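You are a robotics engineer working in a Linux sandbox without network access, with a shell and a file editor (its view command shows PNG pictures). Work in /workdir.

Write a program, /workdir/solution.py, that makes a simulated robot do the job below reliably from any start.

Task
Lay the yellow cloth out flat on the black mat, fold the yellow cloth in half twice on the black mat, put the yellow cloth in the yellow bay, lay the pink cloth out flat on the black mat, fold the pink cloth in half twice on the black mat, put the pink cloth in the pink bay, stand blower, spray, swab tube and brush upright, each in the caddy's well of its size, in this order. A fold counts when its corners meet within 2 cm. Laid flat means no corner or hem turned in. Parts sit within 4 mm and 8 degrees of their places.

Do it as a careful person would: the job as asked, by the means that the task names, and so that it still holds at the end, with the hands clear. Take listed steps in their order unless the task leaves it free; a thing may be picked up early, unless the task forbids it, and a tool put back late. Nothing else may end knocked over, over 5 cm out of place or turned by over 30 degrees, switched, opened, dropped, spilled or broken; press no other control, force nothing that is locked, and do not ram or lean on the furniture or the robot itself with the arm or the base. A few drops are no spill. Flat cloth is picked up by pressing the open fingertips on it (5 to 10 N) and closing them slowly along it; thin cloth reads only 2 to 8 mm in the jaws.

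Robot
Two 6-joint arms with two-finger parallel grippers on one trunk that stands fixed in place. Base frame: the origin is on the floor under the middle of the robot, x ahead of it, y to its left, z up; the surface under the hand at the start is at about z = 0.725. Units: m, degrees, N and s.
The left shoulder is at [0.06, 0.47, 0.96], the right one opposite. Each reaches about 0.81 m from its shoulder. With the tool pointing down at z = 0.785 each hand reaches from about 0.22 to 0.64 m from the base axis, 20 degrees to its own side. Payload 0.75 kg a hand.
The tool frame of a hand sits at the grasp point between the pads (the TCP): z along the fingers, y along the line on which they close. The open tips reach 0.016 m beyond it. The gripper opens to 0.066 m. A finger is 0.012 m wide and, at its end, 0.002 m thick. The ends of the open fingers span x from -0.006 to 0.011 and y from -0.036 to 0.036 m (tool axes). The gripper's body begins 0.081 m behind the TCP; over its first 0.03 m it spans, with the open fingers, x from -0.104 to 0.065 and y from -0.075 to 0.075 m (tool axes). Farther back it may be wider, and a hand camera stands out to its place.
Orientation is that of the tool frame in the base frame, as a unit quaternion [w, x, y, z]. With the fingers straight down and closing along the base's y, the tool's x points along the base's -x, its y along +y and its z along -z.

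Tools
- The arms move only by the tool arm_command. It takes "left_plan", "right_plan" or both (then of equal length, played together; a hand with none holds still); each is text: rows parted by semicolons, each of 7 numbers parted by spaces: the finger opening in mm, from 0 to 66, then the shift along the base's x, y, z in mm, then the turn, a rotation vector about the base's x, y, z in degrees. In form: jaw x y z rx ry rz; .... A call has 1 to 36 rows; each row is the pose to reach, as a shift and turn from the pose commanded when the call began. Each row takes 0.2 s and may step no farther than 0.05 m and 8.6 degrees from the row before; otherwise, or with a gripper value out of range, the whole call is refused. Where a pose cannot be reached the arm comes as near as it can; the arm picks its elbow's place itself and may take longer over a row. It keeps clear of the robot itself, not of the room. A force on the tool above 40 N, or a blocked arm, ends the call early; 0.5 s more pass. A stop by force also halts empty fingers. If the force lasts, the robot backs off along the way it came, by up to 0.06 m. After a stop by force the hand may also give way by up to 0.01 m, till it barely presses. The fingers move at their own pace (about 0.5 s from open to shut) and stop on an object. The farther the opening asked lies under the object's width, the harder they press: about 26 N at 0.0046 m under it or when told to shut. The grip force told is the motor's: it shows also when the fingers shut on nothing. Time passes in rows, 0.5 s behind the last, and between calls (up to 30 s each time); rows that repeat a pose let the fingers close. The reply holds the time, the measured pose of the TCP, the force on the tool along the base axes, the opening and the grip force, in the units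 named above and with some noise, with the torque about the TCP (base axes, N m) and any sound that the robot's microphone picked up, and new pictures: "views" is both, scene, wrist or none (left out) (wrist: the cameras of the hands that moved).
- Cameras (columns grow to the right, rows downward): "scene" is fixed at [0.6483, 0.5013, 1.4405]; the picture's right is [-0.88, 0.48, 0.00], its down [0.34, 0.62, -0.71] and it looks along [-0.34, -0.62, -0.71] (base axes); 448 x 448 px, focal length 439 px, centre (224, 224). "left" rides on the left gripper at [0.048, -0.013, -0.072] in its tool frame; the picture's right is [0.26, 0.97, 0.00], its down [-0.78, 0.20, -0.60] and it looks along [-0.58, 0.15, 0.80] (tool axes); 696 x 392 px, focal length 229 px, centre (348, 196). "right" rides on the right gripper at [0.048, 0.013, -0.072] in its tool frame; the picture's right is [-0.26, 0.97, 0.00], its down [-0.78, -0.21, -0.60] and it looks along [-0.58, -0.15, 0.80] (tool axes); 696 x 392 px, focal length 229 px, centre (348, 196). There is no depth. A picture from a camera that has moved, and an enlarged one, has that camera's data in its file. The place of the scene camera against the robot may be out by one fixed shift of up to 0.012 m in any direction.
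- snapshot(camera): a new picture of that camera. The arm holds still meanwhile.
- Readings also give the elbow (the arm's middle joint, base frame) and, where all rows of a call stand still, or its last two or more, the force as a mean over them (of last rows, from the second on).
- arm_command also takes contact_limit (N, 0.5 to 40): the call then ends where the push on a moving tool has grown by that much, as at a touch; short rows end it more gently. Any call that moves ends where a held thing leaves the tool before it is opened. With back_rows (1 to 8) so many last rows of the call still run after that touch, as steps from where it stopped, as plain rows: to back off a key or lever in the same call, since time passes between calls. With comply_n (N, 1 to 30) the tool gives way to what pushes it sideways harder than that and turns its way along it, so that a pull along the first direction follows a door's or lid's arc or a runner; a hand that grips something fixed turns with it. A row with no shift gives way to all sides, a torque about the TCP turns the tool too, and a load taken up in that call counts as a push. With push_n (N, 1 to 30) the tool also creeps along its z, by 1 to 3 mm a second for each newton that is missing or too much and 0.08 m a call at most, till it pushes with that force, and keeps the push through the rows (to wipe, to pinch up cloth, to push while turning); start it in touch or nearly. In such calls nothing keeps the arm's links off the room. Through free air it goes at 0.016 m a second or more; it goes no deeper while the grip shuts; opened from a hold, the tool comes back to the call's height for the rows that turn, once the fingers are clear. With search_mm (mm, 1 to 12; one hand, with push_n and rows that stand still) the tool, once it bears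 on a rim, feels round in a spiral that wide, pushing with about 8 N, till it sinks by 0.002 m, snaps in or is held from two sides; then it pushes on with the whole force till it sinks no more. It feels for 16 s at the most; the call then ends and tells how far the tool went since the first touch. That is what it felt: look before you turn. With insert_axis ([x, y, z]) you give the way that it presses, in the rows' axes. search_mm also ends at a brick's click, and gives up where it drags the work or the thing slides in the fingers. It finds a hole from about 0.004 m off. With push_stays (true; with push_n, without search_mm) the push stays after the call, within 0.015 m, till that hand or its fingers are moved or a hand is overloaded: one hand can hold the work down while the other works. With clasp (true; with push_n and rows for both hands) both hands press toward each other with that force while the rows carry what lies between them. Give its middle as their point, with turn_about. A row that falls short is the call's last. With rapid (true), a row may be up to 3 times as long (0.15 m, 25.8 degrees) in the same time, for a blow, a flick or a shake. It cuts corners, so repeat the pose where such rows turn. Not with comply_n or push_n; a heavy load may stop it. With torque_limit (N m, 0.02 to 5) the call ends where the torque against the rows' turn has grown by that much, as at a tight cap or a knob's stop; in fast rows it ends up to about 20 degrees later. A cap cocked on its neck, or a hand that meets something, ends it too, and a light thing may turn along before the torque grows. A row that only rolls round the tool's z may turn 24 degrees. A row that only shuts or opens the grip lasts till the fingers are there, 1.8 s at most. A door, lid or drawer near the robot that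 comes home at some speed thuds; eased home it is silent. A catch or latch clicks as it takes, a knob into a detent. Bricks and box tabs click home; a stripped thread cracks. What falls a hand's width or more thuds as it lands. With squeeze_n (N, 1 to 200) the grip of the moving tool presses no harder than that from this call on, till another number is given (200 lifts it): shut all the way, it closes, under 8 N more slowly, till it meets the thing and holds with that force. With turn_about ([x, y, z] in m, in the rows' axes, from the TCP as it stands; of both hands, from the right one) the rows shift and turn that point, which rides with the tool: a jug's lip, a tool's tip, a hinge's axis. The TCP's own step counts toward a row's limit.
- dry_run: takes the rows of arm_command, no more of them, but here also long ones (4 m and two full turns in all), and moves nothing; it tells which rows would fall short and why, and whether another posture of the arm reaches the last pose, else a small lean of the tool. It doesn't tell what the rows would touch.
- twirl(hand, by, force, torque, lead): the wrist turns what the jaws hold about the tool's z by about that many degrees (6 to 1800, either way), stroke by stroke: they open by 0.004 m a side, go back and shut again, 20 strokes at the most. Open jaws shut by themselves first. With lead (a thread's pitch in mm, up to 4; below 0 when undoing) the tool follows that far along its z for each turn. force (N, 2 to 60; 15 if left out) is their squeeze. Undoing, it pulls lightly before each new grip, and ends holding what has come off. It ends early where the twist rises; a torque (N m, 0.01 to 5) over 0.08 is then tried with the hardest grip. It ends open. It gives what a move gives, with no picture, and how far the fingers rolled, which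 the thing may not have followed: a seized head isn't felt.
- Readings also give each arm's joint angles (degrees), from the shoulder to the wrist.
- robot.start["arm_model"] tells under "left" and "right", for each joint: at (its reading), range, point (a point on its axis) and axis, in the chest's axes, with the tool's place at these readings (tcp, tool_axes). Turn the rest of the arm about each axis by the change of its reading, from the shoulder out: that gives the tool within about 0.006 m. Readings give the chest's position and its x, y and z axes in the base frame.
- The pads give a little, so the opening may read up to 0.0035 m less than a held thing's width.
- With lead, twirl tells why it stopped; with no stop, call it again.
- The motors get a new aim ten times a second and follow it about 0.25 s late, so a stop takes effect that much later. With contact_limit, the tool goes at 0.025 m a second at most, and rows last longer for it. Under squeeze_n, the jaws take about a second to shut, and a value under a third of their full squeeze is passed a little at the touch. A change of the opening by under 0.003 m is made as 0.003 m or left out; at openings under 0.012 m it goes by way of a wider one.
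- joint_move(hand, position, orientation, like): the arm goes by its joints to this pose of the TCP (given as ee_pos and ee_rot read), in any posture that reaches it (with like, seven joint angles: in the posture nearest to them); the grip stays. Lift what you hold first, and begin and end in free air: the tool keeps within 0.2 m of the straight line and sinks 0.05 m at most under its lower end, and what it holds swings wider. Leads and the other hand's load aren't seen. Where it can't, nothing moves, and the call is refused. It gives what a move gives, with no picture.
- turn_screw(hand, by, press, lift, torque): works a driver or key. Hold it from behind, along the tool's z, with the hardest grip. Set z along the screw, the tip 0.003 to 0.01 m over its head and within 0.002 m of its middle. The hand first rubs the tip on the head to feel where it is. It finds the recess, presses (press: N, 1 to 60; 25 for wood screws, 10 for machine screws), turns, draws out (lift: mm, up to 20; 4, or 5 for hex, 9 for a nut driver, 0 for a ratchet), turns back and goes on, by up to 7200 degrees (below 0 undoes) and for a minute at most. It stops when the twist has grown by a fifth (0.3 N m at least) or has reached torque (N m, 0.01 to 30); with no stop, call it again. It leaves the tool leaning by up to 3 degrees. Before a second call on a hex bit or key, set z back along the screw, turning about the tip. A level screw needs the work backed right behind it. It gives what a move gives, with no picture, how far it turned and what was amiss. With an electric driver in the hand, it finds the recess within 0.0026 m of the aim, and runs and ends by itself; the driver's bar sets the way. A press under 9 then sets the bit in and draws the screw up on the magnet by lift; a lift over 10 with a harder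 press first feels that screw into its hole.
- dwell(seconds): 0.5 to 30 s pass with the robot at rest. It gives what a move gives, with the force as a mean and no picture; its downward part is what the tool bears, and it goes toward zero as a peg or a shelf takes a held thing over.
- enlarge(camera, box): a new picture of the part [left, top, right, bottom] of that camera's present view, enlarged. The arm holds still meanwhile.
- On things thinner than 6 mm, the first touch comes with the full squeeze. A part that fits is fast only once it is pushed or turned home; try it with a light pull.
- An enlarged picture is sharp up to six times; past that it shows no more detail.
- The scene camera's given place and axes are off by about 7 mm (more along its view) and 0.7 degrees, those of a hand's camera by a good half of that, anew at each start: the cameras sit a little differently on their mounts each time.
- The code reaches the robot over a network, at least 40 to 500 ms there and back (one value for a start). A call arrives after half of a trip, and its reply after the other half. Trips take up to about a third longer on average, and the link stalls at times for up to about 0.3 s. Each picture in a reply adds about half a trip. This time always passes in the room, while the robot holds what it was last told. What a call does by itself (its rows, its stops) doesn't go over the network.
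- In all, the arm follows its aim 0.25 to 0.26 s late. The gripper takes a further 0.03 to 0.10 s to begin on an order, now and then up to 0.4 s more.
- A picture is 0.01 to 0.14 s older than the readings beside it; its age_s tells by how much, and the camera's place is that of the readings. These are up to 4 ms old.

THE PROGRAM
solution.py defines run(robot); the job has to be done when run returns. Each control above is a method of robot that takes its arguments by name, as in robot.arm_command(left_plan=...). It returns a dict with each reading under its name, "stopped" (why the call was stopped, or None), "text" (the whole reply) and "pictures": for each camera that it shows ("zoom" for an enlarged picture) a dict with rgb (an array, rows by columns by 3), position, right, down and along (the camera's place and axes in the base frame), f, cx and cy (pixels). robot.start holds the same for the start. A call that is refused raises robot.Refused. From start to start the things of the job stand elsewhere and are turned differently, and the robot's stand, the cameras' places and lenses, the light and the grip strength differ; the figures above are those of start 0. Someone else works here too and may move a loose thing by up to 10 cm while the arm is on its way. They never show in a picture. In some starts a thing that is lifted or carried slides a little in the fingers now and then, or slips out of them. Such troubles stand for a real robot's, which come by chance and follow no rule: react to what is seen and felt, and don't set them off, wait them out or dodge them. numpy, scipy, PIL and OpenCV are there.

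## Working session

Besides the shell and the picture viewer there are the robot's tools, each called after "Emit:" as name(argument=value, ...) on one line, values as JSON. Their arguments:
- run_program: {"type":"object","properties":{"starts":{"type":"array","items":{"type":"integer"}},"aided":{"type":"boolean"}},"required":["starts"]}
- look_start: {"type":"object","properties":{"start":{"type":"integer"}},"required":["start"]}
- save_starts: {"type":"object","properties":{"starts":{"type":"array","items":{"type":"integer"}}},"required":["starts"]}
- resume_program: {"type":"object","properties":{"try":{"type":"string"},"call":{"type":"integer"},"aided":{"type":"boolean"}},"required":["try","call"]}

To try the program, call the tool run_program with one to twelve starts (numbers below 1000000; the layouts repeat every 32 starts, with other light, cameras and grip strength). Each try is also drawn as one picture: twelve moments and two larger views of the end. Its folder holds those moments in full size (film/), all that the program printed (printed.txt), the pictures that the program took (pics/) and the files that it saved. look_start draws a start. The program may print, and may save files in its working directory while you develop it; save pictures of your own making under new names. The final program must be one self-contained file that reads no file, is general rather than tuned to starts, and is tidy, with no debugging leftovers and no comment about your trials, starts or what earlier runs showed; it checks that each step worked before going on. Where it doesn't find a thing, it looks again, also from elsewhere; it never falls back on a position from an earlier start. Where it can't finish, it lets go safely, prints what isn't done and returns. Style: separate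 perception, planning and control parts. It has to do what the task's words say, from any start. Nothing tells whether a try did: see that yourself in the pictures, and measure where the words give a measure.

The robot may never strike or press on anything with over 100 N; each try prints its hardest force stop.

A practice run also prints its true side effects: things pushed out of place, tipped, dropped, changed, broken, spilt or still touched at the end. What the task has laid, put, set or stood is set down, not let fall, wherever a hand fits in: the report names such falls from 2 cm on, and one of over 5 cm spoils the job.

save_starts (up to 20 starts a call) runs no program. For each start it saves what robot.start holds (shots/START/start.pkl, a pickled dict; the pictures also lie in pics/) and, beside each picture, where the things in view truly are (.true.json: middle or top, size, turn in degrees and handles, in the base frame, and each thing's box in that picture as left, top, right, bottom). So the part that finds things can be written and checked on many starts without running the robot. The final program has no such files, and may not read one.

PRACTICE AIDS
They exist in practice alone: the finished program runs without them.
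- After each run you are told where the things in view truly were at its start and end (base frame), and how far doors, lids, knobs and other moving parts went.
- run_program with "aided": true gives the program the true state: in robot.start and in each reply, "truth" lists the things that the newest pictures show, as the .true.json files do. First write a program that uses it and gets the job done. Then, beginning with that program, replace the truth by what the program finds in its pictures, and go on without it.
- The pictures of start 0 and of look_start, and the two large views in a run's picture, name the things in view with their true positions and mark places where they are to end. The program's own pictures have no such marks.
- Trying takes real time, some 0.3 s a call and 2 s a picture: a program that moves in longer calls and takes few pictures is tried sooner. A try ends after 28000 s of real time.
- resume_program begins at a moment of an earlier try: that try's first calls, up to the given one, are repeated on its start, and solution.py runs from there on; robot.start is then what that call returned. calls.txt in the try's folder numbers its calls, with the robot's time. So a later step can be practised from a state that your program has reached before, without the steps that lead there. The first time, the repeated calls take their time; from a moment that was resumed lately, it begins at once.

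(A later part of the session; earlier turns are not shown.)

```bash
cd /workdir; cat src/d_control.py src/e_job.py; cat dev/par.py dev/x46.py dev/x42.py
```

```text
# --------------------------------------------------------------------------------------
# Control: the arms and the cameras
# --------------------------------------------------------------------------------------
ROW_TIME = 0.2
JOINT_LAG = np.radians([0.12, 0.6, 0.3, 0.0, 0.0, 0.0])
TRIM_LIMIT = np.array([0.025] * 3 + [0.06] * 3)
STIFFNESS = 1400.0
# Fingertips that bear on the table creep outward by this share of the press, and in a slide
# they stay behind by so much along and across the arm.
CREEP = 0.6
SLIDE_LAG = (0.005, 0.012)


class Unfinished(Exception):
    """A step of the job cannot be done."""


class Rig:
    """Moves the hands to calibrated poses. It keeps track of the commanded pose, since the
    robot's rows count from there, and trims away what the soft joints lag behind it."""

    def __init__(self, robot):
        self.robot, self.reading = robot, robot.start
        chest = np.array(robot.start["chest position"])
        self.kinematics = {hand: Kinematics(robot.start["arm_model"][hand], chest) for hand in HANDS}
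        self.calibration = Calibration(self.kinematics, robot.start)
        self.commanded = {hand: read_pose(self.reading, hand) for hand in HANDS}
        self.aim = {hand: self.pose(hand) for hand in HANDS}
        self.trim = {hand: np.zeros(6) for hand in HANDS}
        self.leaning = {hand: np.zeros(6) for hand in HANDS}
        self.adrift = set()
        self.samples = {hand: View(robot.start["pictures"][hand], hand, self.calibration, robot.start) for hand in HANDS}
        self.jaw = {hand: min(1000 * self.reading[hand + "_width"], FULL_OPEN) for hand in HANDS}

    def pose(self, hand):
        """Where the tool truly is."""
        return self.calibration.correction(hand, joint_angles(self.reading, hand)) @ read_pose(self.reading, hand)

    def width(self, hand):
        return self.reading[hand + "_width"]

    def force(self, hand):
        return np.array(self.reading.get(hand + "_mean force", self.reading[hand + "_ft_force"]))

    def outward(self, hand):
        return at_height(direction(radial(self.kinematics[hand], self.aim[hand].p)), 0.0)

    def joints_for(self, hand, pose):
        return self.kinematics[hand].inverse(self.calibration.as_read(hand, pose))[0]

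    def command_for(self, hand, pose):
        """The command that leads the pose by what the joints' friction will hold back."""
        arm, read = self.kinematics[hand], self.calibration.as_read(hand, pose)
        q = arm.inverse(read)[0]
        ahead = arm.forward(q + JOINT_LAG * self.leaning[hand]) @ arm.forward(q).inverse() @ read
        return Pose(ahead.p + self.trim[hand][:3], turn(self.trim[hand][3:]) @ ahead.R)

    def lean_into(self, hand, before, after):
        """Notes which way each joint last moves on the way between two poses."""
        share = max(0.0, 1 - 0.015 / max(norm(after.p - before.p), 0.002 * before.angle_to(after), 1e-6))
        change = self.joints_for(hand, after) - self.joints_for(hand, before.toward(after, share))
        self.leaning[hand] = np.clip(self.leaning[hand] + change / np.radians(0.2), -1, 1)

    def play(self, rows, **options):
        """Sends rows of (commanded pose, opening) for each hand. Gives why it stopped, if it did."""
        count = len(next(iter(rows.values())))
        for first in range(0, count, 36):
            plans = {}
            for hand, part in rows.items():
                origin = self.commanded[hand]
                numbers = [(jaw, *(1000 * (pose.p - origin.p)), *np.degrees(turn_vector(pose.R @ origin.R.T)))
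                           for pose, jaw in part[first:first + 36]]
                plans[hand + "_plan"] = "; ".join(" ".join(f"{v:.3f}" for v in row) for row in numbers)
            self.reading = self.robot.arm_command(**plans, **options)
            short = re.search(r"out of reach\D*(\d+)", self.reading["text"])
            last = first + int(short.group(1)) if short else min(first + 36, count)
            for hand, part in rows.items():
                self.commanded[hand], self.jaw[hand] = part[last - 1]
            if self.reading["stopped"] or short:
                dbg("STOP", self.reading["stopped"], self.reading["text"][:200].split("\ntime")[0])  #dbg
                for hand in rows:
                    self.aim[hand], self.trim[hand] = self.pose(hand), np.zeros(6)
                    if self.reading["stopped"] or hand + " hand out of reach" in self.reading["text"]:
                        self.commanded[hand] = read_pose(self.reading, hand)
                self.adrift |= set(rows) if short else set()
                return self.reading["stopped"] or "out of reach"
        return None

    def follow(self, paths, speed=0.2, jaws=None, pause=0, **options):
        """Takes the hands together through their lists of poses, at `speed` at the most."""
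        paths = {hand: path if isinstance(path, list) else [path] for hand, path in paths.items()}
        jaws = {**self.jaw, **(jaws or {})}
        marks, lengths = {hand: [self.commanded[hand]] for hand in paths}, [0.0]
        for goals in zip(*paths.values()):
            for hand, goal in zip(paths, goals):
                self.lean_into(hand, self.aim[hand], goal)
                self.aim[hand] = goal
            goals = {hand: self.command_for(hand, self.aim[hand]) for hand in paths}
            lengths.append(lengths[-1] + 1e-6 + max(
                max(norm(goal.p - marks[hand][-1].p) / min(speed * ROW_TIME, 0.048), marks[hand][-1].angle_to(goal) / 8.2)
                for hand, goal in goals.items()))
            for hand, goal in goals.items():
                marks[hand].append(goal)
        count = int(np.ceil(lengths[-1]))
        shares = np.interp(np.linspace(0, lengths[-1], count + 1)[1:], lengths, np.arange(len(lengths)))
        legs = np.minimum(shares.astype(int), len(lengths) - 2)
        rows = {hand: [(poses[leg].toward(poses[leg + 1], share - leg), jaws[hand]) for leg, share in zip(legs, shares)]
                + [(poses[-1], jaws[hand])] * pause for hand, poses in marks.items()}
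        return self.play(rows, **options)

    def recover(self, hand):
        """Gives a hand that fell short of a row, or whose wrist has flipped over, a known
        command again, in the posture that the plans assume."""
        if hand not in self.adrift and joint_angles(self.reading, hand)[4] > 0:
            return
        dbg("RECOVER", hand)  #dbg
        self.follow({hand: self.pose(hand).shifted(max(0.0, 0.87 - self.pose(hand).tip[2]) * UP)})
        like = np.insert(np.degrees(self.kinematics[hand].inverse(REST[hand])[0]), 2, 0.0)
        x, y, z, w = Rotation.from_matrix(REST[hand].R).as_quat()
        self.reading = self.robot.joint_move(hand=hand, position=REST[hand].p.tolist(), orientation=[w, x, y, z], like=like.tolist())
        self.commanded[hand], self.aim[hand], self.trim[hand] = read_pose(self.reading, hand), self.pose(hand), np.zeros(6)
        self.adrift.discard(hand)

    def travel(self, goals, over=0.84, **options):
        """Takes empty hands to their goals: up to the height `over`, across by the joints,
        so that no wrist runs into its end, and down."""
        paths = {}
        for hand, goal in goals.items():
            self.recover(hand)
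            start, end = (pose.shifted(max(0.0, over - pose.tip[2]) * UP) for pose in (self.aim[hand], goal))
            paths[hand] = joint_path(self.kinematics[hand], start, end) + [goal]
        for stage in in_turns(paths):
            stop = self.follow(stage, speed=0.24, **options)
            if stop:
                return stop
        return None

    def miss(self, hand):
        """Shift and turn from where the tool is to where it was aimed."""
        pose, aim = self.pose(hand), self.aim[hand]
        return np.concatenate([aim.p - pose.p, turn_vector(aim.R @ pose.R.T)])

    def settle(self, hands, within=0.0015, tries=4, axes=(1, 1, 1)):
        """Trims the command till the tools rest at their aims. Gives whether they do."""
        weights = np.array([*axes, 1, 1, 1], float)
        for _ in range(tries):
            off = [hand for hand in hands if norm(self.miss(hand)[:3] * axes) > within
                   or norm(self.miss(hand)[3:]) > np.radians(1.5)]
            if not off:
                return True
            for hand in off:
                miss = weights * self.miss(hand)
                self.lean_into(hand, self.aim[hand].shifted(-miss[:3]), self.aim[hand])
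                self.trim[hand] = np.clip(self.trim[hand] + 0.6 * miss, -TRIM_LIMIT, TRIM_LIMIT)
            if self.follow({hand: self.aim[hand] for hand in off}, pause=1):
                return False
        return all(norm(self.miss(hand)[:3] * axes) <= within for hand in hands)

    def grip(self, jaws, rows=1, **options):
        """Changes the openings evenly over so many rows; the hands hold still."""
        return self.play({hand: [(self.commanded[hand], self.jaw[hand] + (jaw - self.jaw[hand]) * (k + 1) / rows)
                                 for k in range(rows)] for hand, jaw in jaws.items()}, **options)

    def press(self, forces, deepest=0.014):
        """Lowers the hands, which are just over the surface, till each bears on it with its force."""
        sunk = {hand: 0.0 for hand in forces}
        for _ in range(5):
            steps = {hand: np.clip((force - self.force(hand)[2]) / STIFFNESS, -0.004, deepest - sunk[hand])
                     for hand, force in forces.items()}
            steps = {hand: step for hand, step in steps.items() if abs(step) > 0.001}
            if not steps:
                break
            for hand, step in steps.items():
                sunk[hand] += step
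                self.aim[hand] = self.aim[hand].shifted(-step * UP)
            self.play({hand: [(self.commanded[hand].shifted(-step * (UP + CREEP * self.outward(hand))), self.jaw[hand])] * 3
                       for hand, step in steps.items()})

    def shift(self, shifts, **options):
        return self.follow({hand: self.aim[hand].shifted(shift) for hand, shift in shifts.items()}, **options)

    def rest(self, *hands):
        self.travel({hand: REST[hand] for hand in hands}, over=0.87)

    def approach(self, grasps):
        """Brings the open fingertips over their places. Gives whether they got there."""
        staging = {hand: grasp.pose.shifted(0.06 * UP) for hand, grasp in grasps.items()}
        if len(grasps) == 2:
            apart = room_to_turn(staging)
            staging = {hand: within_reach(self.kinematics[hand], pose.shifted(apart[hand])) for hand, pose in staging.items()}
        idle = {hand: REST[hand] for hand in HANDS if hand not in grasps}
        return not self.travel({**staging, **idle}, over=0.81, jaws={hand: grasp.opening for hand, grasp in grasps.items()})

    def touch(self, grasps, trims=3):
        """Presses the fingertips, which are near their places, on them. Gives whether they got there."""
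        if self.follow({hand: [grasp.pose.shifted(height * UP) for height in (0.04, 0.022)] for hand, grasp in grasps.items()},
                       speed=0.1, jaws={hand: grasp.opening for hand, grasp in grasps.items()}, pause=1):
            return False
        self.settle(grasps, 0.002, trims)
        if self.follow({hand: grasp.pose.shifted(0.002 * UP) for hand, grasp in grasps.items()}, speed=0.05, pause=2):
            return False
        self.press({hand: grasp.force for hand, grasp in grasps.items()})
        state(self, grasps, "pressed")  #dbg
        return True

    def slide_lead(self, hand, drift):
        """How far the command must lead fingertips that are to slide by `drift`."""
        way, outward = at_height(drift, 0.0) / max(norm(drift[:2]), 0.003), self.outward(hand)
        along = (way @ outward) * outward
        return SLIDE_LAG[0] * along + SLIDE_LAG[1] * (way - along)

    def stroke(self, grasps, opening, shares):
        """Slides the fingertips along the surface to another opening, by these shares of the way."""
        leads = {hand: self.slide_lead(hand, grasp.drift) for hand, grasp in grasps.items()}
        stop = self.play({hand: [(grasp.moved(self.commanded[hand], share).shifted(min(1.0, 3 * share) * leads[hand]),
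                                  grasp.opening + grasp.closed(share) * (opening - grasp.opening)) for share in shares]
                          for hand, grasp in grasps.items()})
        if not stop:
            self.aim.update({hand: grasp.moved(self.aim[hand], 1.0) for hand, grasp in grasps.items()})
        return stop

    def iron(self, strokes):
        """Presses the shut fingertips, which are near their places, on cloth and opens them slowly."""
        if self.touch(strokes, trims=1):
            self.stroke(strokes, FULL_OPEN, [*np.linspace(0.125, 1, 8), 1.0])
            state(self, strokes, "ironed")  #dbg

    def nudge(self, hand, stroke):
        """Presses the fingertips on cloth and slides them along."""
        if self.approach({hand: stroke}) and self.touch({hand: stroke}, trims=1):
            self.stroke({hand: stroke}, stroke.opening, (0.25, 0.5, 0.75, 1.0, 1.0))
            state(self, [hand], "nudged")  #dbg
        self.withdraw([hand])

    def take(self, grasps):
        """Presses the open fingertips on cloth and shuts them slowly. Gives the hands that hold it."""
        if not (self.approach(grasps) and self.touch(grasps)):
            return []
        wait = max(grasp.wait for grasp in grasps.values())
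        shares = [*wait * np.array([0.25, 0.5, 0.75, 1.0, 1.0] if wait else []), *wait + (1 - wait) * np.array([0.18, 0.36, 0.54, 0.7, 1.0, 1.0])]
        if self.stroke(grasps, 0.0, shares):
            self.grip({hand: 0.0 for hand in grasps})
        dbg("closing error", {h: (mm(self.pose(h).tip - g.shut.tip), mm(g.drift)) for h, g in grasps.items()})  #dbg
        state(self, grasps, "shut")  #dbg
        return self.holding(grasps)

    def holding(self, hands):
        return [hand for hand in hands if self.width(hand) > 0.0008]

    def pursue(self, paths, **options):
        """Follows paths with cloth in the hands, also when it stirs in the fingers."""
        for _ in range(3):
            stop = self.follow(paths, **options)
            if not stop or "left" not in stop.replace("left hand", ""):
                break
            hand, path = next(iter(paths.items()))
            passed = np.argmin([norm(pose.p - self.aim[hand].p) for pose in path])
            paths = {hand: path[min(passed + 1, len(path) - 1):] for hand, path in paths.items()}
        return stop

    def let_go(self, hands, opening=36.0):
        """Opens the hands and takes them up and apart."""
        self.grip({hand: max(opening, self.jaw[hand]) for hand in hands})
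        self.withdraw(hands)

    def withdraw(self, hands):
        poses = {hand: self.aim[hand].shifted(0.06 * UP) for hand in hands}
        apart = room_to_turn(poses) if len(poses) == 2 else {hand: np.zeros(3) for hand in hands}
        self.follow({hand: [within_reach(self.kinematics[hand], pose.shifted(share * apart[hand])) for share in (0, 1)]
                     for hand, pose in poses.items()}, speed=0.15)

    def look(self, camera, box=None):
        """A new view of a camera, or of the part `box` of its picture, enlarged."""
        if box is None:
            picture = self.robot.snapshot(camera=camera)["pictures"][camera]
        else:
            picture = self.robot.enlarge(camera=camera, box=[int(v) for v in box])["pictures"]["zoom"]
        return View(picture, camera, self.calibration, self.reading)

    def face(self, hand, centre, cover, heights):
        """Has a hand's camera look down on a square of the table, with the other hand out of the way."""
        steps = np.linspace(-cover, cover, 7)
        points = np.array([at_height(centre + np.array(offset), MAT_Z) for offset in itertools.product(steps, steps)])
        pose = viewing_pose(self.kinematics[hand], self.samples[hand], points, heights)
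        self.travel({**REST, hand: pose}, over=0.87, jaws={hand: FULL_OPEN}, pause=2)

    def survey(self, hand, centre, cover, margin, heights=(0.48, 0.42, 0.36, 0.30)):
        """An enlarged view of a square of the table, and a plan of it with a margin."""
        self.face(hand, centre, cover, heights)
        grid = Grid(centre - cover - margin, centre + cover + margin, 0.001)
        return self.look_at(hand, grid.points(MAT_Z)[::10, ::10].reshape(-1, 3)), grid

    def look_at(self, hand, points):
        """An enlarged view of the part of a hand's picture that shows these points."""
        sample = self.samples[hand]
        pixels = sample.project(points, self.pose(hand) @ self.calibration.camera_in_tool(hand))[0]
        size = np.array(sample.rgb.shape[1::-1])
        low = np.clip(pixels.min(axis=0), 0, size - 40)
        return self.look(hand, [*low, *np.clip(pixels.max(axis=0), low + 40, size)])


# --------------------------------------------------------------------------------------
# The job: finding one's bearings
# --------------------------------------------------------------------------------------
LEAST_CONTRAST = {"mat": 0.13, "caddy": 0.065}


def rough_places(views):
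    """Places of the mat and the caddy, from as many of the views as it takes, or None."""
    found = {}
    for view in views:
        for thing, least in LEAST_CONTRAST.items():
            contrast, place = search_place(view, thing)
            dbg(thing, contrast, place)  #dbg
            if contrast > found.get(thing, (least,))[0]:
                found[thing] = (contrast, place)
        if len(found) == 2:
            return {thing: place for thing, (_, place) in found.items()}
    return None


def views_of_table(rig):
    """A view of the scene camera, then views of the right hand's from one place after another."""
    yield rig.look("scene")
    for spot in [(0.55, -0.25), (0.42, -0.2), (0.5, -0.05), (0.45, -0.4), (0.3, -0.25)]:
        pose = within_reach(rig.kinematics["right"], Pose(at_height(spot, 1.06), tool_axes(10, 15)))
        rig.follow({"right": pose}, jaws={"right": 0}, pause=1)
        yield rig.look("right")


def tour(rig, hand, target):
    """Views of a place from many poses of a hand."""
    views = []
    for pose in calibration_poses(rig.kinematics[hand], target):
        rig.follow({hand: pose}, jaws={hand: 0}, pause=1)
        views.append(rig.look(hand))
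    rig.follow({hand: REST[hand]})
    return views


def calibrate(rig):
    """Fits both arms' errors and the places of mat and caddy to pictures from many poses."""
    rig.follow(REST, pause=1)
    places = rough_places(views_of_table(rig))
    for attempt in range(3):
        if places is None:
            break
        views = {hand: tour(rig, hand, (1 - share) * places["mat"][:2] + share * places["caddy"][:2])
                 for hand, share in (("right", 0.35), ("left", -0.15))}
        if fit_calibration(rig.calibration, views, places["mat"]):
            rig.aim.update({hand: rig.pose(hand) for hand in HANDS})
            return
        rig.calibration.forget()
        places = rough_places(itertools.islice(views_of_table(rig), 1 + 2 * attempt, None))
    raise Unfinished("the mat and the caddy were not both found")
"""par.py xN.py 'A=..; B=..' : build with extra parameter line"""
import sys,subprocess
open('/workdir/dev/_x.py','w').write(open('/workdir/dev/'+sys.argv[1]).read()+'\n'+sys.argv[2]+'\n')
subprocess.run(['python3','/workdir/dev/build.py','/workdir/dev/_x.py'])
def run(robot):
    rig=Rig(robot); items=ItemJob(rig); calibrate(rig)
    find=ClothJob.find
    if variant()%2: globals()['stowed_face']=lambda view,colour,bay,caddy: top_face(view,bay,caddy.R[:2,:2].T,BAY_Z+0.0065)
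    def timed(s,cover=0.16):
        if _ST['t']>LIMIT and cover==0.16: raise Unfinished('time')
        return find(s,cover)
    ClothJob.find=timed
    for colour in ('yellow','pink'):
        job=ClothJob(rig,colour)
        if variant()%2: job.bay=job.table.caddy.apply(at_height(BAY_CENTRES[job.other_colour],0.0))[:2]
        try: job.do()
        except Unfinished as e: dbg('UNFINISHED',e); break
    checkpoint(items,'items')
    for item in ITEMS:
        try: items.stand(item)
        except Unfinished as e: dbg('UNFINISHED',e); break
    clear_hands(rig)
LIMIT=1300
def run(robot):
    rig=Rig(robot); calibrate(rig); ClothJob.MOVES=30
    find=ClothJob.find
    def timed(s,*a):
        if _ST['t']>LIMIT: raise Unfinished('time')
        return find(s,*a)
    ClothJob.find=timed
    for colour in ('yellow','pink'):
        try: ClothJob(rig,colour).do()
        except Unfinished as e: dbg('UNFINISHED',e); break
LIMIT=580
```

```bash
cd /workdir; cat dev/t56.py; python3 dev/t56.py 091 | cut -c1-220; diff dev/src_089/c_planning2.py src/c_planning2.py; diff dev/src_089/e_job2.py src/e_job2.py
```

```text
import sys,glob,time,pickle; sys.path.insert(0,'/workdir/dev')
from sol import *
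for r in sorted(glob.glob('/workdir/runs/'+sys.argv[1]+'*')):
    L=open(r+'/dbg.txt').read().split('\n')
    for i,l in enumerate(L):
        if ' OFF strip' not in l: continue
        n=int(l[1:].split()[0])
        try: v,grid,T=dload(r+'/d/%03d_see.pkl'%n)
        except Exception: continue
        col=[b.split()[3] for b in L[:i] if ' see ' in b][-1]
        c=np.array(T[col+' cloth']['own_corners']); c=c[np.argsort(c[:,1])]; out=[]
        for p in (c[:2],c[2:]):
            p=p[np.argsort(p[:,2])]; out.append(np.round(1000*(p[1]-p[0])).astype(int).tolist()+[int(1000*p[0,2]-728)])
        res=[b for b in L[i+1:i+16] if 'REL' in b or 'lift2' in b][:2]
        print(r[-13:].replace('_start',' '),n,'right',out[0],'left',out[1],' '.join(('L'+b.split()[-1]) if 'lift2' in b else b.split('REL')[1].split(' [0.')[0] for b in res))
091 1500 142 right [-9, 5, 16, 0] left [-4, 0, 5, 1] L0.00  [[-1, -13, 0], [-5, -10, 2], [7, -13, 23]] max 27
091 1500 336 right [-1, 9, 12, 5] left [-1, 2, 6, 0] L0.00  [[0, 2, 5], [42, -9, 6], [10, -5, 23]] max 43
091 1501 319 right [-3, 4, 6, 4] left [2, 1, 4, 0] L0.00  [[6, 6, 1], [2, 1, 2], [10, 5, 7]] max 13
091 1502 288 right [-16, 20, 15, 5] left [-2, -10, 1, 0] 
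091 1502 386 right [-3, -3, 3, 0] left [0, -2, 7, 1] L0.00  [[1, -2, 6], [9, 5, 10], [12, -6, 14]] max 19
091 1503 205 right [1, -1, 3, 4] left [4, 3, 2, 4] L0.00  [[3, 2, 0], [0, 3, 6], [7, -11, 21]] max 25
091 1504 146 right [-3, -3, 6, 0] left [4, 8, 3, 1] L0.00  [[-33, -38, 2], [-28, -28, 6], [-16, -34, 19]] max 50
091 1504 392 right [0, -2, 7, 6] left [1, -10, 18, 0] L0.27 L0.67
091 1504 415 right [-1, -3, 10, 5] left [1, -11, 18, 0] L0.67 L0.53
091 1504 441 right [6, -8, 9, 6] left [2, -12, 17, 0] L0.53
091 1505 244 right [0, -3, 1, 0] left [2, 4, 0, 0] L0.00  [[-4, -3, 1], [9, 14, 9], [2, -3, 10]] max 23
091 1505 409 right [-12, 8, 12, 0] left [-14, 6, 6, 2] L0.00  [[1, 8, 0], [-13, 4, 9], [9, -20, 31]] max 43
091 1507 189 right [-1, 5, 12, 0] left [-4, -3, 4, 0] L0.00  [[-9, -22, 2], [-11, -25, 3], [3, -3, 19]] max 31
091 1507 382 right [0, 9, 15, 0] left [0, 0, 2, 0] L0.00  [[-1, 0, 1], [48, -16, 3], [12, -5, 34]] max 52
091 1508 200 right [-3, 1, 6, 0] left [0, 11, 1, 2] L0.00  [[-1, 9, 1], [11, 14, 4], [16, 2, 13]] max 22
091 1508 386 right [14, -14, 3, 0] left [-4, 7, 9, 0] 
091 1508 454 right [10, -11, 2, 0] left [-1, 4, 13, 0] 
091 1509 175 right [-8, 6, 0, 0] left [-3, 1, 1, 0] L0.00  [[-2, 3, 2], [11, 15, 13], [25, 13, 20]] max 35
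091 1509 379 right [-5, 8, 0, 0] left [-6, 4, 7, 0] L0.00  [[-4, 4, 6], [9, 2, 17], [12, 3, 21]] max 24
091 1510 139 right [13, -4, 7, 0] left [-1, -10, 6, 0] L0.27 L0.13
091 1510 162 right [14, -5, 4, 0] left [-1, -10, 7, 0] L0.13  [[0, -10, 7], [24, -1, 10], [-24, -149, 11]] max 156
091 1510 318 right [-2, -1, 6, 0] left [-3, -5, 6, 0] L0.20 L0.20
091 1510 340 right [-1, -3, 7, 0] left [-3, -6, 6, 0] L0.20 L0.00
091 1510 362 right [-2, -5, 6, 0] left [-3, -6, 6, 0] L0.00  [[12, 16, 1], [-2, -6, 5], [-25, -139, 6]] max 159
091 1511 139 right [-2, -1, 3, 0] left [23, 3, 0, 0] L0.07  [[-23, -2, 0], [-10, 25, 13], [-5, 9, 15]] max 33
091 1511 253 right [2, -11, 3, 2] left [2, 4, 8, 0] L0.00  [[3, 5, 4], [19, 15, 8], [11, 12, 11]] max 25
091 1511 403 right [-1, 4, 6, 0] left [-1, 2, 4, 0] L0.07  [[0, 2, 2], [12, 10, 13], [13, -3, 15]] max 20
43c43
<     `wait` of that way they shut, while the tool tilts by `roll`."""
---
>     `wait` of that way they shut. `rolls` tell how far the tool has tilted by then and by the end."""
52c52
<     roll: float = 0.0
---
>     rolls: tuple = ()
61c61,63
<         return tilted(pose, unit(self.drift[:2]), self.closed(share) * self.roll) if self.roll else pose
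---
>         if not self.rolls:
>             return pose
>         return tilted(pose, unit(self.drift[:2]), np.interp(share, (0.75 * self.wait, self.wait, 1.0), (0.0, *self.rolls)))
98,100c100,103
<     """Scoops of two loose layers. The inner fingertip first draws the top one back, so that the
<     outer one meets the lower one, and the tool tilts on so that it keeps down."""
<     return [replace(grasp, wait=0.36, roll=4.0) for grasp in scoops(arm, edge, inward, 33.0, 6.0, beside=0.013, drift=0.022)]
---
>     """Scoops of two loose layers. The inner fingertip first draws the top one back. Then the
>     tool tilts, so that the outer one comes down and meets the lower one."""
>     grasps = grasps_at(arm, edge + at_height(0.001 * inward, 0.003), inward, 36.0, 0.0, at_height(0.025 * inward, -0.003), 8.0)
>     return [replace(grasp, wait=0.45, rolls=(6.5, 10.0)) for grasp in grasps]
449,451d451
< FOLD_BIAS = 0.0
< 
< 
489c489
<         middle = sheet.middle_of(side) + (0.25 * (CLOTH_SIDE - sheet.lengths[side]) + FOLD_BIAS) * sheet.inward(3)
---
>         middle = sheet.middle_of(side) + 0.25 * (CLOTH_SIDE - sheet.lengths[side]) * sheet.inward(3)
516c516,517
<     side, the hand turning with the way; and the sweep that lays the fold down."""
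---
>     side, the hand turning with the way; and the sweep that lays the fold down. The way goes a
>     little beyond that line, since the cloth trails inside the bend."""
518c519,520
<     wall, end = bay + 0.09 * back, bay - 0.047 * back
---
>     bay = bay - 0.08 * ((start - bay) @ left_of(back)) * left_of(back)
>     wall, end = bay + 0.09 * back, bay - 0.051 * back
527c529
<                  for run, z, tilt in ((0.015, 0.026, 8), (0.03, 0.038, 4), (0.03, 0.09, 0))]
---
>                  for run, z, tilt in ((0.012, 0.027, 8), (0.028, 0.039, 4), (0.028, 0.09, 0))]
530,533c532,535
< def evening_nudges(arm, lengths, bay, caddy):
<     """Strokes that bring the top layer in a bay, whose sides have these lengths, out to its full width."""
<     shortfall = CLOTH_SIDE / 2 - min(lengths[3], (lengths[1] + lengths[3]) / 2)
<     if not 0.006 < shortfall < 0.026:
---
> def evening_nudges(arm, face, z, across):
>     """Strokes that bring the top layer of a cloth that is folded twice out to its full width, if it lacks some."""
>     shortfall = shortfall_of(face)
>     if not 0.0045 < shortfall < 0.026:
535c537,538
<     return nudges(arm, at_height(bay + caddy.R[:2, :2] @ [-0.02, 0.012], BAY_Z + 0.005), min(shortfall, 0.018) * caddy.R[:2, 1])
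---
>     middle = face.mean(axis=0) + 0.012 * across + 0.02 * left_of(across)
>     return nudges(arm, at_height(middle, z), min(shortfall + 0.003, 0.02) * across)
236c236
<         dbg("strip", mm(strip.lengths), "dent bulge blunt skew margin", mm([strip.dent, strip.bulge, strip.blunt, strip.skew, strip.margin_on(self.table.mat, MAT_SIZE)]), "short", mm(strip.shortfalls()))  #dbg
---
>         dbg("strip", mm(strip.lengths), "dent bulge blunt skew margin", mm([strip.dent, strip.bulge, strip.blunt, strip.skew, strip.margin_on(self.table.mat, MAT_SIZE)]))  #dbg
249c249
<         lifted, *arc = second_fold_path(arm, grasp, strip.middle_of(2) - 0.022 * along)
---
>         lifted, *arc = second_fold_path(arm, grasp, strip.middle_of(2) - 0.017 * along - 0.002 * left_of(along))
255c255
<         if rig.holding([hand]) and left_behind < 0.7:
---
>         if rig.holding([hand]) and left_behind < 0.15:
284,289c284,285
<         """The twice folded cloth if it is neat, or gets so once its top corner is stroked out; else None."""
<         packet = Packet(self.find(0.1))
<         report_packet(self, packet)  #dbg
<         if packet.is_compact(self.leeway) and not packet.is_neat(self.leeway):
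<             lack = packet.corners[3] - packet.face[3]
<             self.stroke_out(ironing_stroke(self.table, Lack(packet.face[3] - 0.008 * unit(packet.inward(0) + packet.inward(1)), unit(lack), norm(lack))))
---
>         """The twice folded cloth if it is neat, or gets so once its top layer is stroked out; else None."""
>         for tries_left in (2, 1, 0):
292c288,299
<         return packet if packet.is_neat(self.leeway) else None
---
>             if not packet.is_compact(self.leeway):
>                 return None
>             strokes = evening_nudges(self.rig.kinematics["right"], packet.face, MAT_Z + 0.005, packet.inward(0))
>             if packet.is_neat(self.leeway) and not (strokes and tries_left == 2):
>                 return packet
>             if not tries_left:
>                 return None
>             if strokes:
>                 self.rig.nudge("right", strokes[0])
>             else:
>                 lack, inward = packet.corners[3] - packet.face[3], unit(packet.inward(0) + packet.inward(1))
>                 self.stroke_out(ironing_stroke(self.table, Lack(packet.face[3] - 0.008 * inward, unit(lack), norm(lack))))
324,325c331
<             lengths = side_lengths(face)
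<             strokes = evening_nudges(self.rig.kinematics["right"], lengths, self.bay, caddy)
---
>             strokes = evening_nudges(self.rig.kinematics["right"], face, BAY_Z + 0.005, caddy.R[:2, 1])
327c333
<                 return bool(np.all(np.abs(lengths - CLOTH_SIDE / 2) < 0.014 + self.leeway))
---
>                 return is_whole(face, self.leeway)
```

```bash
cd /workdir; python3 dev/t56.py 089 | cut -c1-220; cat dev/dbg.py | head -150
```

```text
089 1400 152 right [-2, 1, 1, 0] left [12, -2, 1, 0] L0.00  [[-11, 1, 0], [-7, 2, 7], [-11, -9, 10]] max 17
089 1401 249 right [0, -1, 2, 6] left [-4, -6, 2, 3] L0.80 L0.67
089 1401 270 right [0, 4, 0, 6] left [-4, -7, 1, 3] L0.67  [[23, 166, 3], [19, 162, 5], [27, 163, 16]] max 168
089 1402 185 right [-1, 0, 4, 0] left [-3, -3, 4, 0] L0.60  [[13, 15, 2], [-2, -3, 6], [-35, -138, 10]] max 161
089 1403 138 right [0, -1, 8, 0] left [3, 6, 0, 0] L1.00 L0.80
089 1403 165 right [1, -4, 11, 0] left [3, 6, 0, 0] L0.80 L0.40
089 1403 185 right [4, -6, 7, 0] left [3, 6, 0, 0] L0.40  [[-2, -5, 1], [16, 9, 5], [-26, -154, 9]] max 168
089 1404 141 right [-18, 3, 0, 0] left [-5, 2, 2, 0] L0.00  [[-4, 3, 2], [-5, 3, 9], [17, -3, 17]] max 26
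089 1405 239 right [4, 5, 15, 1] left [3, 1, 2, 0] L0.00  [[5, 3, 1], [1, 1, 2], [1, -7, 17]] max 19
089 1406 128 right [-4, -1, 7, 0] left [-3, 0, 2, 1] L0.33  [[-3, 0, 2], [-27, -150, 10], [4, -4, 16]] max 153
089 1407 173 right [-4, 4, 1, 0] left [-2, 2, 5, 1] L0.00  [[0, 1, 5], [0, 2, 10], [3, 2, 12]] max 13
089 1408 185 right [-3, -1, 2, 4] left [-6, -5, 3, 0] L0.00  [[-5, -4, 3], [2, -7, 6], [3, 11, 6]] max 18
089 1409 197 right [-6, 10, 1, 3] left [-2, 4, 1, 2] L0.00  [[-2, 6, 2], [7, -7, 19], [22, -4, 19]] max 31
089 1411 151 right [-1, 3, 10, 0] left [-5, 2, 1, 0] L0.00  [[-4, 2, 1], [3, 10, 5], [13, -2, 21]] max 27
import pickle, time, os, traceback
np.set_printoptions(precision=4,suppress=True,linewidth=200)
_ST={'n':0,'log':[],'truth':{},'t':0,'img':0}
def dbg(*a):
    with open('dbg.txt','a') as f: print(f"[{_ST['n']} {_ST['t']:.0f}s]",*a,file=f)
def dimg(name,im):
    _ST['img']+=1
    os.makedirs('d',exist_ok=True); cv2.imwrite(f"d/{_ST['n']:03d}_{name}.png",im[...,::-1] if im.ndim==3 else im)
def dsave(name,obj):
    os.makedirs('d',exist_ok=True); pickle.dump(obj,open(f"d/{_ST['n']:03d}_{name}.pkl",'wb'))
def _truth(r):
    T=r.get('truth')
    if isinstance(T,dict): T=T.get('things',[])
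    for t in T or []: _ST['truth'][t['name']]=t
def truth(n): return _ST['truth'].get(n)
class Tap:
    def __init__(s,robot): s._r=robot; s.start=robot.start; s.Refused=robot.Refused; _truth(robot.start)
    def __getattr__(s,n):
        f=getattr(s._r,n)
        def g(**k):
            t=time.time()
            try: r=f(**k)
            except Exception as e:
                _ST['n']+=1; dbg('REFUSED',n,e); raise
            _ST['n']+=1; _ST['t']=r.get('time',_ST['t']); _truth(r)
            _ST['log'].append((_ST['n'],n,k,{a:b for a,b in r.items() if a!='pictures'},time.time()-t))
            return r
        return g
def checkpoint(obj,name=''):
    """state for resume_program"""
    rig=obj.rig if hasattr(obj,'rig') else obj
    robot=rig.robot; rig.robot=None
    os.makedirs('ck',exist_ok=True); pickle.dump((obj,_ST['n'],_ST['truth']),open(f"ck/{_ST['n']:03d}{name}.pkl",'wb')); rig.robot=robot
class _U(pickle.Unpickler):
    def find_class(s,m,n):
        if n in globals() and isinstance(globals()[n],type) and not m.startswith(('numpy','scipy','builtins')): return globals()[n]
        return super().find_class(m,n)
def dload(f): return _U(open(f,'rb')).load()
def restore(f,robot):
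    obj,_ST['n'],T=dload(f); _ST['truth'].update(T); rig=obj.rig if hasattr(obj,'rig') else obj
    rig.robot=robot
    return obj
def wrap_run(f):
    def run(robot):
        import sys,types
        m=sys.modules.get(Pose.__module__)
        if m is None or getattr(m,'Pose',None) is not Pose:
            m=types.ModuleType(Pose.__module__); m.__dict__.update(globals()); sys.modules[Pose.__module__]=m
        t=time.time()
        try: f(Tap(robot))
        except Exception:
            dbg(traceback.format_exc()); raise
        finally:
            dbg('real time %.0f cpu %.0f'%(time.time()-t,time.process_time())); pickle.dump(_ST['log'],open('log.pkl','wb'))
    return run
def mm(v): return np.round(np.array(v,float)*1000,1).tolist()
def state(rig,hs,name): dbg(name,{h:(np.round(rig.pose(h).tip*1000).astype(int).tolist(),rig.force(h).round(1).tolist(),mm(rig.width(h))) for h in hs})
def true_corners(rig,colour=None):
    t=truth((colour or _ST.get('cloth','yellow'))+' cloth'); m=truth('black mat')
    if not t or not m: return None
    c=np.array(t['own_corners']); x,y,a=rig.calibration.values['mat','place']
    c[:,:2]=(c[:,:2]-m['top'][:2])@about_z(np.degrees(a))[:2,:2].T+[x,y]; return c
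def spread_of(colour):
    t=truth(colour+' cloth')
    if t:
        c=np.array(t['own_corners']); c=c[np.argsort(c[:,2])]; dbg('REL',np.round((c-c[0])[1:]*1000).astype(int).tolist(),'max %.0f'%(1000*max(norm(a-b) for a in c for b in c)),t['centre'],t['top_z'])
def report(job,S):
    t=truth(job.colour+' cloth'); _ST['tc']=true_corners(job.rig,job.colour)
    dbg('see',job.colour,'area %.2f'%(S.area/CLOTH_SIDE**2),*(('open',t['lies_open'],'top',t['top_z']) if t else ()))
    if t and S.area<0.58*CLOTH_SIDE**2:
        c=np.array(t['own_corners']); D=sorted((norm(c[i]-c[j]),i,j) for i in range(4) for j in range(i))
        if D[5][0]<0.06: spread_of(job.colour)
        elif D[1][0]<0.05: dbg('PAIRS',[np.round((c[i]-c[j])*np.sign(c[i][2]-c[j][2])*1000).astype(int).tolist() for _,i,j in D[:2]])
    dsave('see',(S.view,S.grid,dict(_ST['truth'])))
def draw(S,view,name,marks=(),dots=()):
    g=Grid(S.centre-0.2,S.centre+0.2,0.001); im,k=g.sample(view,view.rgb,CLOTH_Z); im[~k]//=3; im=im.copy()
    P=lambda p: tuple(int(round(v)) for v in g.cells(p)[::-1])
    for c in S.corners:
        cv2.putText(im,f'{c.angle:.0f}/{c.crookedness*1000:.1f}',P(c.point-0.016*c.inward+[0.004,-0.025]),0,0.42,(0,200,255),1)
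    if _ST.get('tc') is not None:
        for i,c in enumerate(_ST['tc']): cv2.circle(im,P(c),4,(0,255,0),2)
    for a,b in marks: cv2.line(im,P(a),P(b),(255,0,0),3)
    for p in dots: cv2.circle(im,P(p),3,(255,255,255),-1)
    dimg(name,im)
def show(S,name,grasps,handles=None):
    draw(S,S.view,name,[g.fingertips for g in grasps.values()],[h.point for h in (handles or {}).values()])
    if grasps: dbg(name,{h:'yaw %.0f lean %.0f'%(wrap(g.yaw),np.degrees(np.arccos(-g.pose.R[2,2]))) for h,g in grasps.items()})
def variant():
    m=re.search(r'start(\d+)',os.getcwd()); return int(m.group(1))
def runno(): return int(os.getcwd().split('/')[-1][:3])
ITEM_NAMES={'blower':'air blower','spray':'screen spray','swab tube':'swab tube','brush':'dusting brush'}
def item_truth(item):
    t=truth(ITEM_NAMES[item.name]); c=truth('cleaning caddy')
    if not t or not c: return None
    a=c['yaw']+90; d=about_z(-a)@(np.array(t['centre'])-c['centre'])+[-item.well_x,-0.026-WELL_ROW,0]
    return 'true',mm(d[:2]),'foot',mm(t['foot_top_z'][0]),'tilt',t['tilt']
def item_error(rig,item,pose,well=None):
    t=truth(ITEM_NAMES[item.name]); c=truth('cleaning caddy')
    if not t or not c: return None
    if well is not None: return item_truth(item)
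    C=rig.calibration.place('caddy'); p=C.apply(about_z(-c['yaw']-90)@(np.array(t['centre'])-c['centre'])+[0,-0.026,0])
    return np.round(1000*(pose.p-p)[:2]).astype(int).tolist()
def outlined(view,item,pose,well=None):
    im=np.clip(view.rgb*1.4,0,255).astype(np.uint8).copy()
    if pose is not None:
        for p in view.project(pose.apply(Figure(view,item,pose).edges()[0]))[0]: cv2.circle(im,tuple(int(round(v)) for v in np.clip(p,-1e4,1e4)),1,(255,255,0),-1)
    if well is not None:
        for r in (item.bore,item.bore+WELL_RIM):
            for a in range(0,360,10): cv2.circle(im,tuple(int(round(v)) for v in view.project(at_height(well+r*direction(a),CADDY_TOP))[0]),1,(255,0,255),-1)
    return im
def offsets(job,q,name=''):
    c=true_corners(job.rig,job.colour); out=[]
    if c is None: return
    for i,p in enumerate(c):
        k=int(np.argmin(np.linalg.norm(q.corners-p[:2],axis=1))); sx=[1,-1,-1,1][k]; sy=[1,1,-1,-1][k]
        out.append((k,i,'%s%d(%3d,%3d,%2d)'%(['nr','fr','fl','nl'][k],i,1000*sx*(p[0]-q.corners[k][0]),1000*sy*(p[1]-q.corners[k][1]),1000*(p[2]-.728))))
    dbg('OFF',name,' '.join(o[2] for o in sorted(out)),np.round(q.lengths*1000).astype(int))
def peek(rig,name,hand='right',at=None):
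    v=rig.look_at(hand,(rig.pose(hand).tip if at is None else at)+np.array(list(itertools.product((-.035,.035),(-.04,.04),(0,)))))
    dsave(name,v); dimg(name,cv2.resize(np.clip(v.rgb*1.5,0,255).astype(np.uint8),(400,int(400*v.rgb.shape[0]/v.rgb.shape[1])),interpolation=cv2.INTER_AREA))
def report_packet(job,p):
    dbg("packet", mm(p.lengths), 'face', None if p.face is None else (mm(side_lengths(p.face)), mm(p.corners[3]-p.face[3])), 'NEAT' if p.is_neat(job.leeway) else 'bad')
    show(p.shape, "packet", {}); offsets(job, p, "packet"); checkpoint(job, "packet")
def report_bay(job,view,face):
    grid=Grid(job.bay-0.105,job.bay+0.105,0.001); dbg('bay face',None if face is None else mm(side_lengths(face)))
    dimg("bay", grid.sample(view, view.rgb, 0.735)[0]); dsave("bay", (view, grid, dict(_ST["truth"]))); spread_of(job.colour); checkpoint(job, "bay")
def trace(job,name):
    if not _ST.get('trace'): return
    rig=job.rig; c=rig.pose('right').tip; sc=rig.look('scene')
    px=sc.project(np.array([at_height(c[:2]+[x,y],z) for x in (-.08,.08) for y in (-.04,.14) for z in (0.727,0.78)]))[0]
    v=rig.look('scene',[*px.min(0),*px.max(0)])
    dimg('tr_'+name,cv2.resize(np.clip(v.rgb*1.4,0,255).astype(np.uint8),(400,300),interpolation=cv2.INTER_AREA))
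    tc=true_corners(rig,job.colour); tc=tc[np.argsort(tc[:,2])]; dbg('TRACE',name,np.round(1000*(tc-[*c[:2],MAT_Z])).astype(int).tolist())
```

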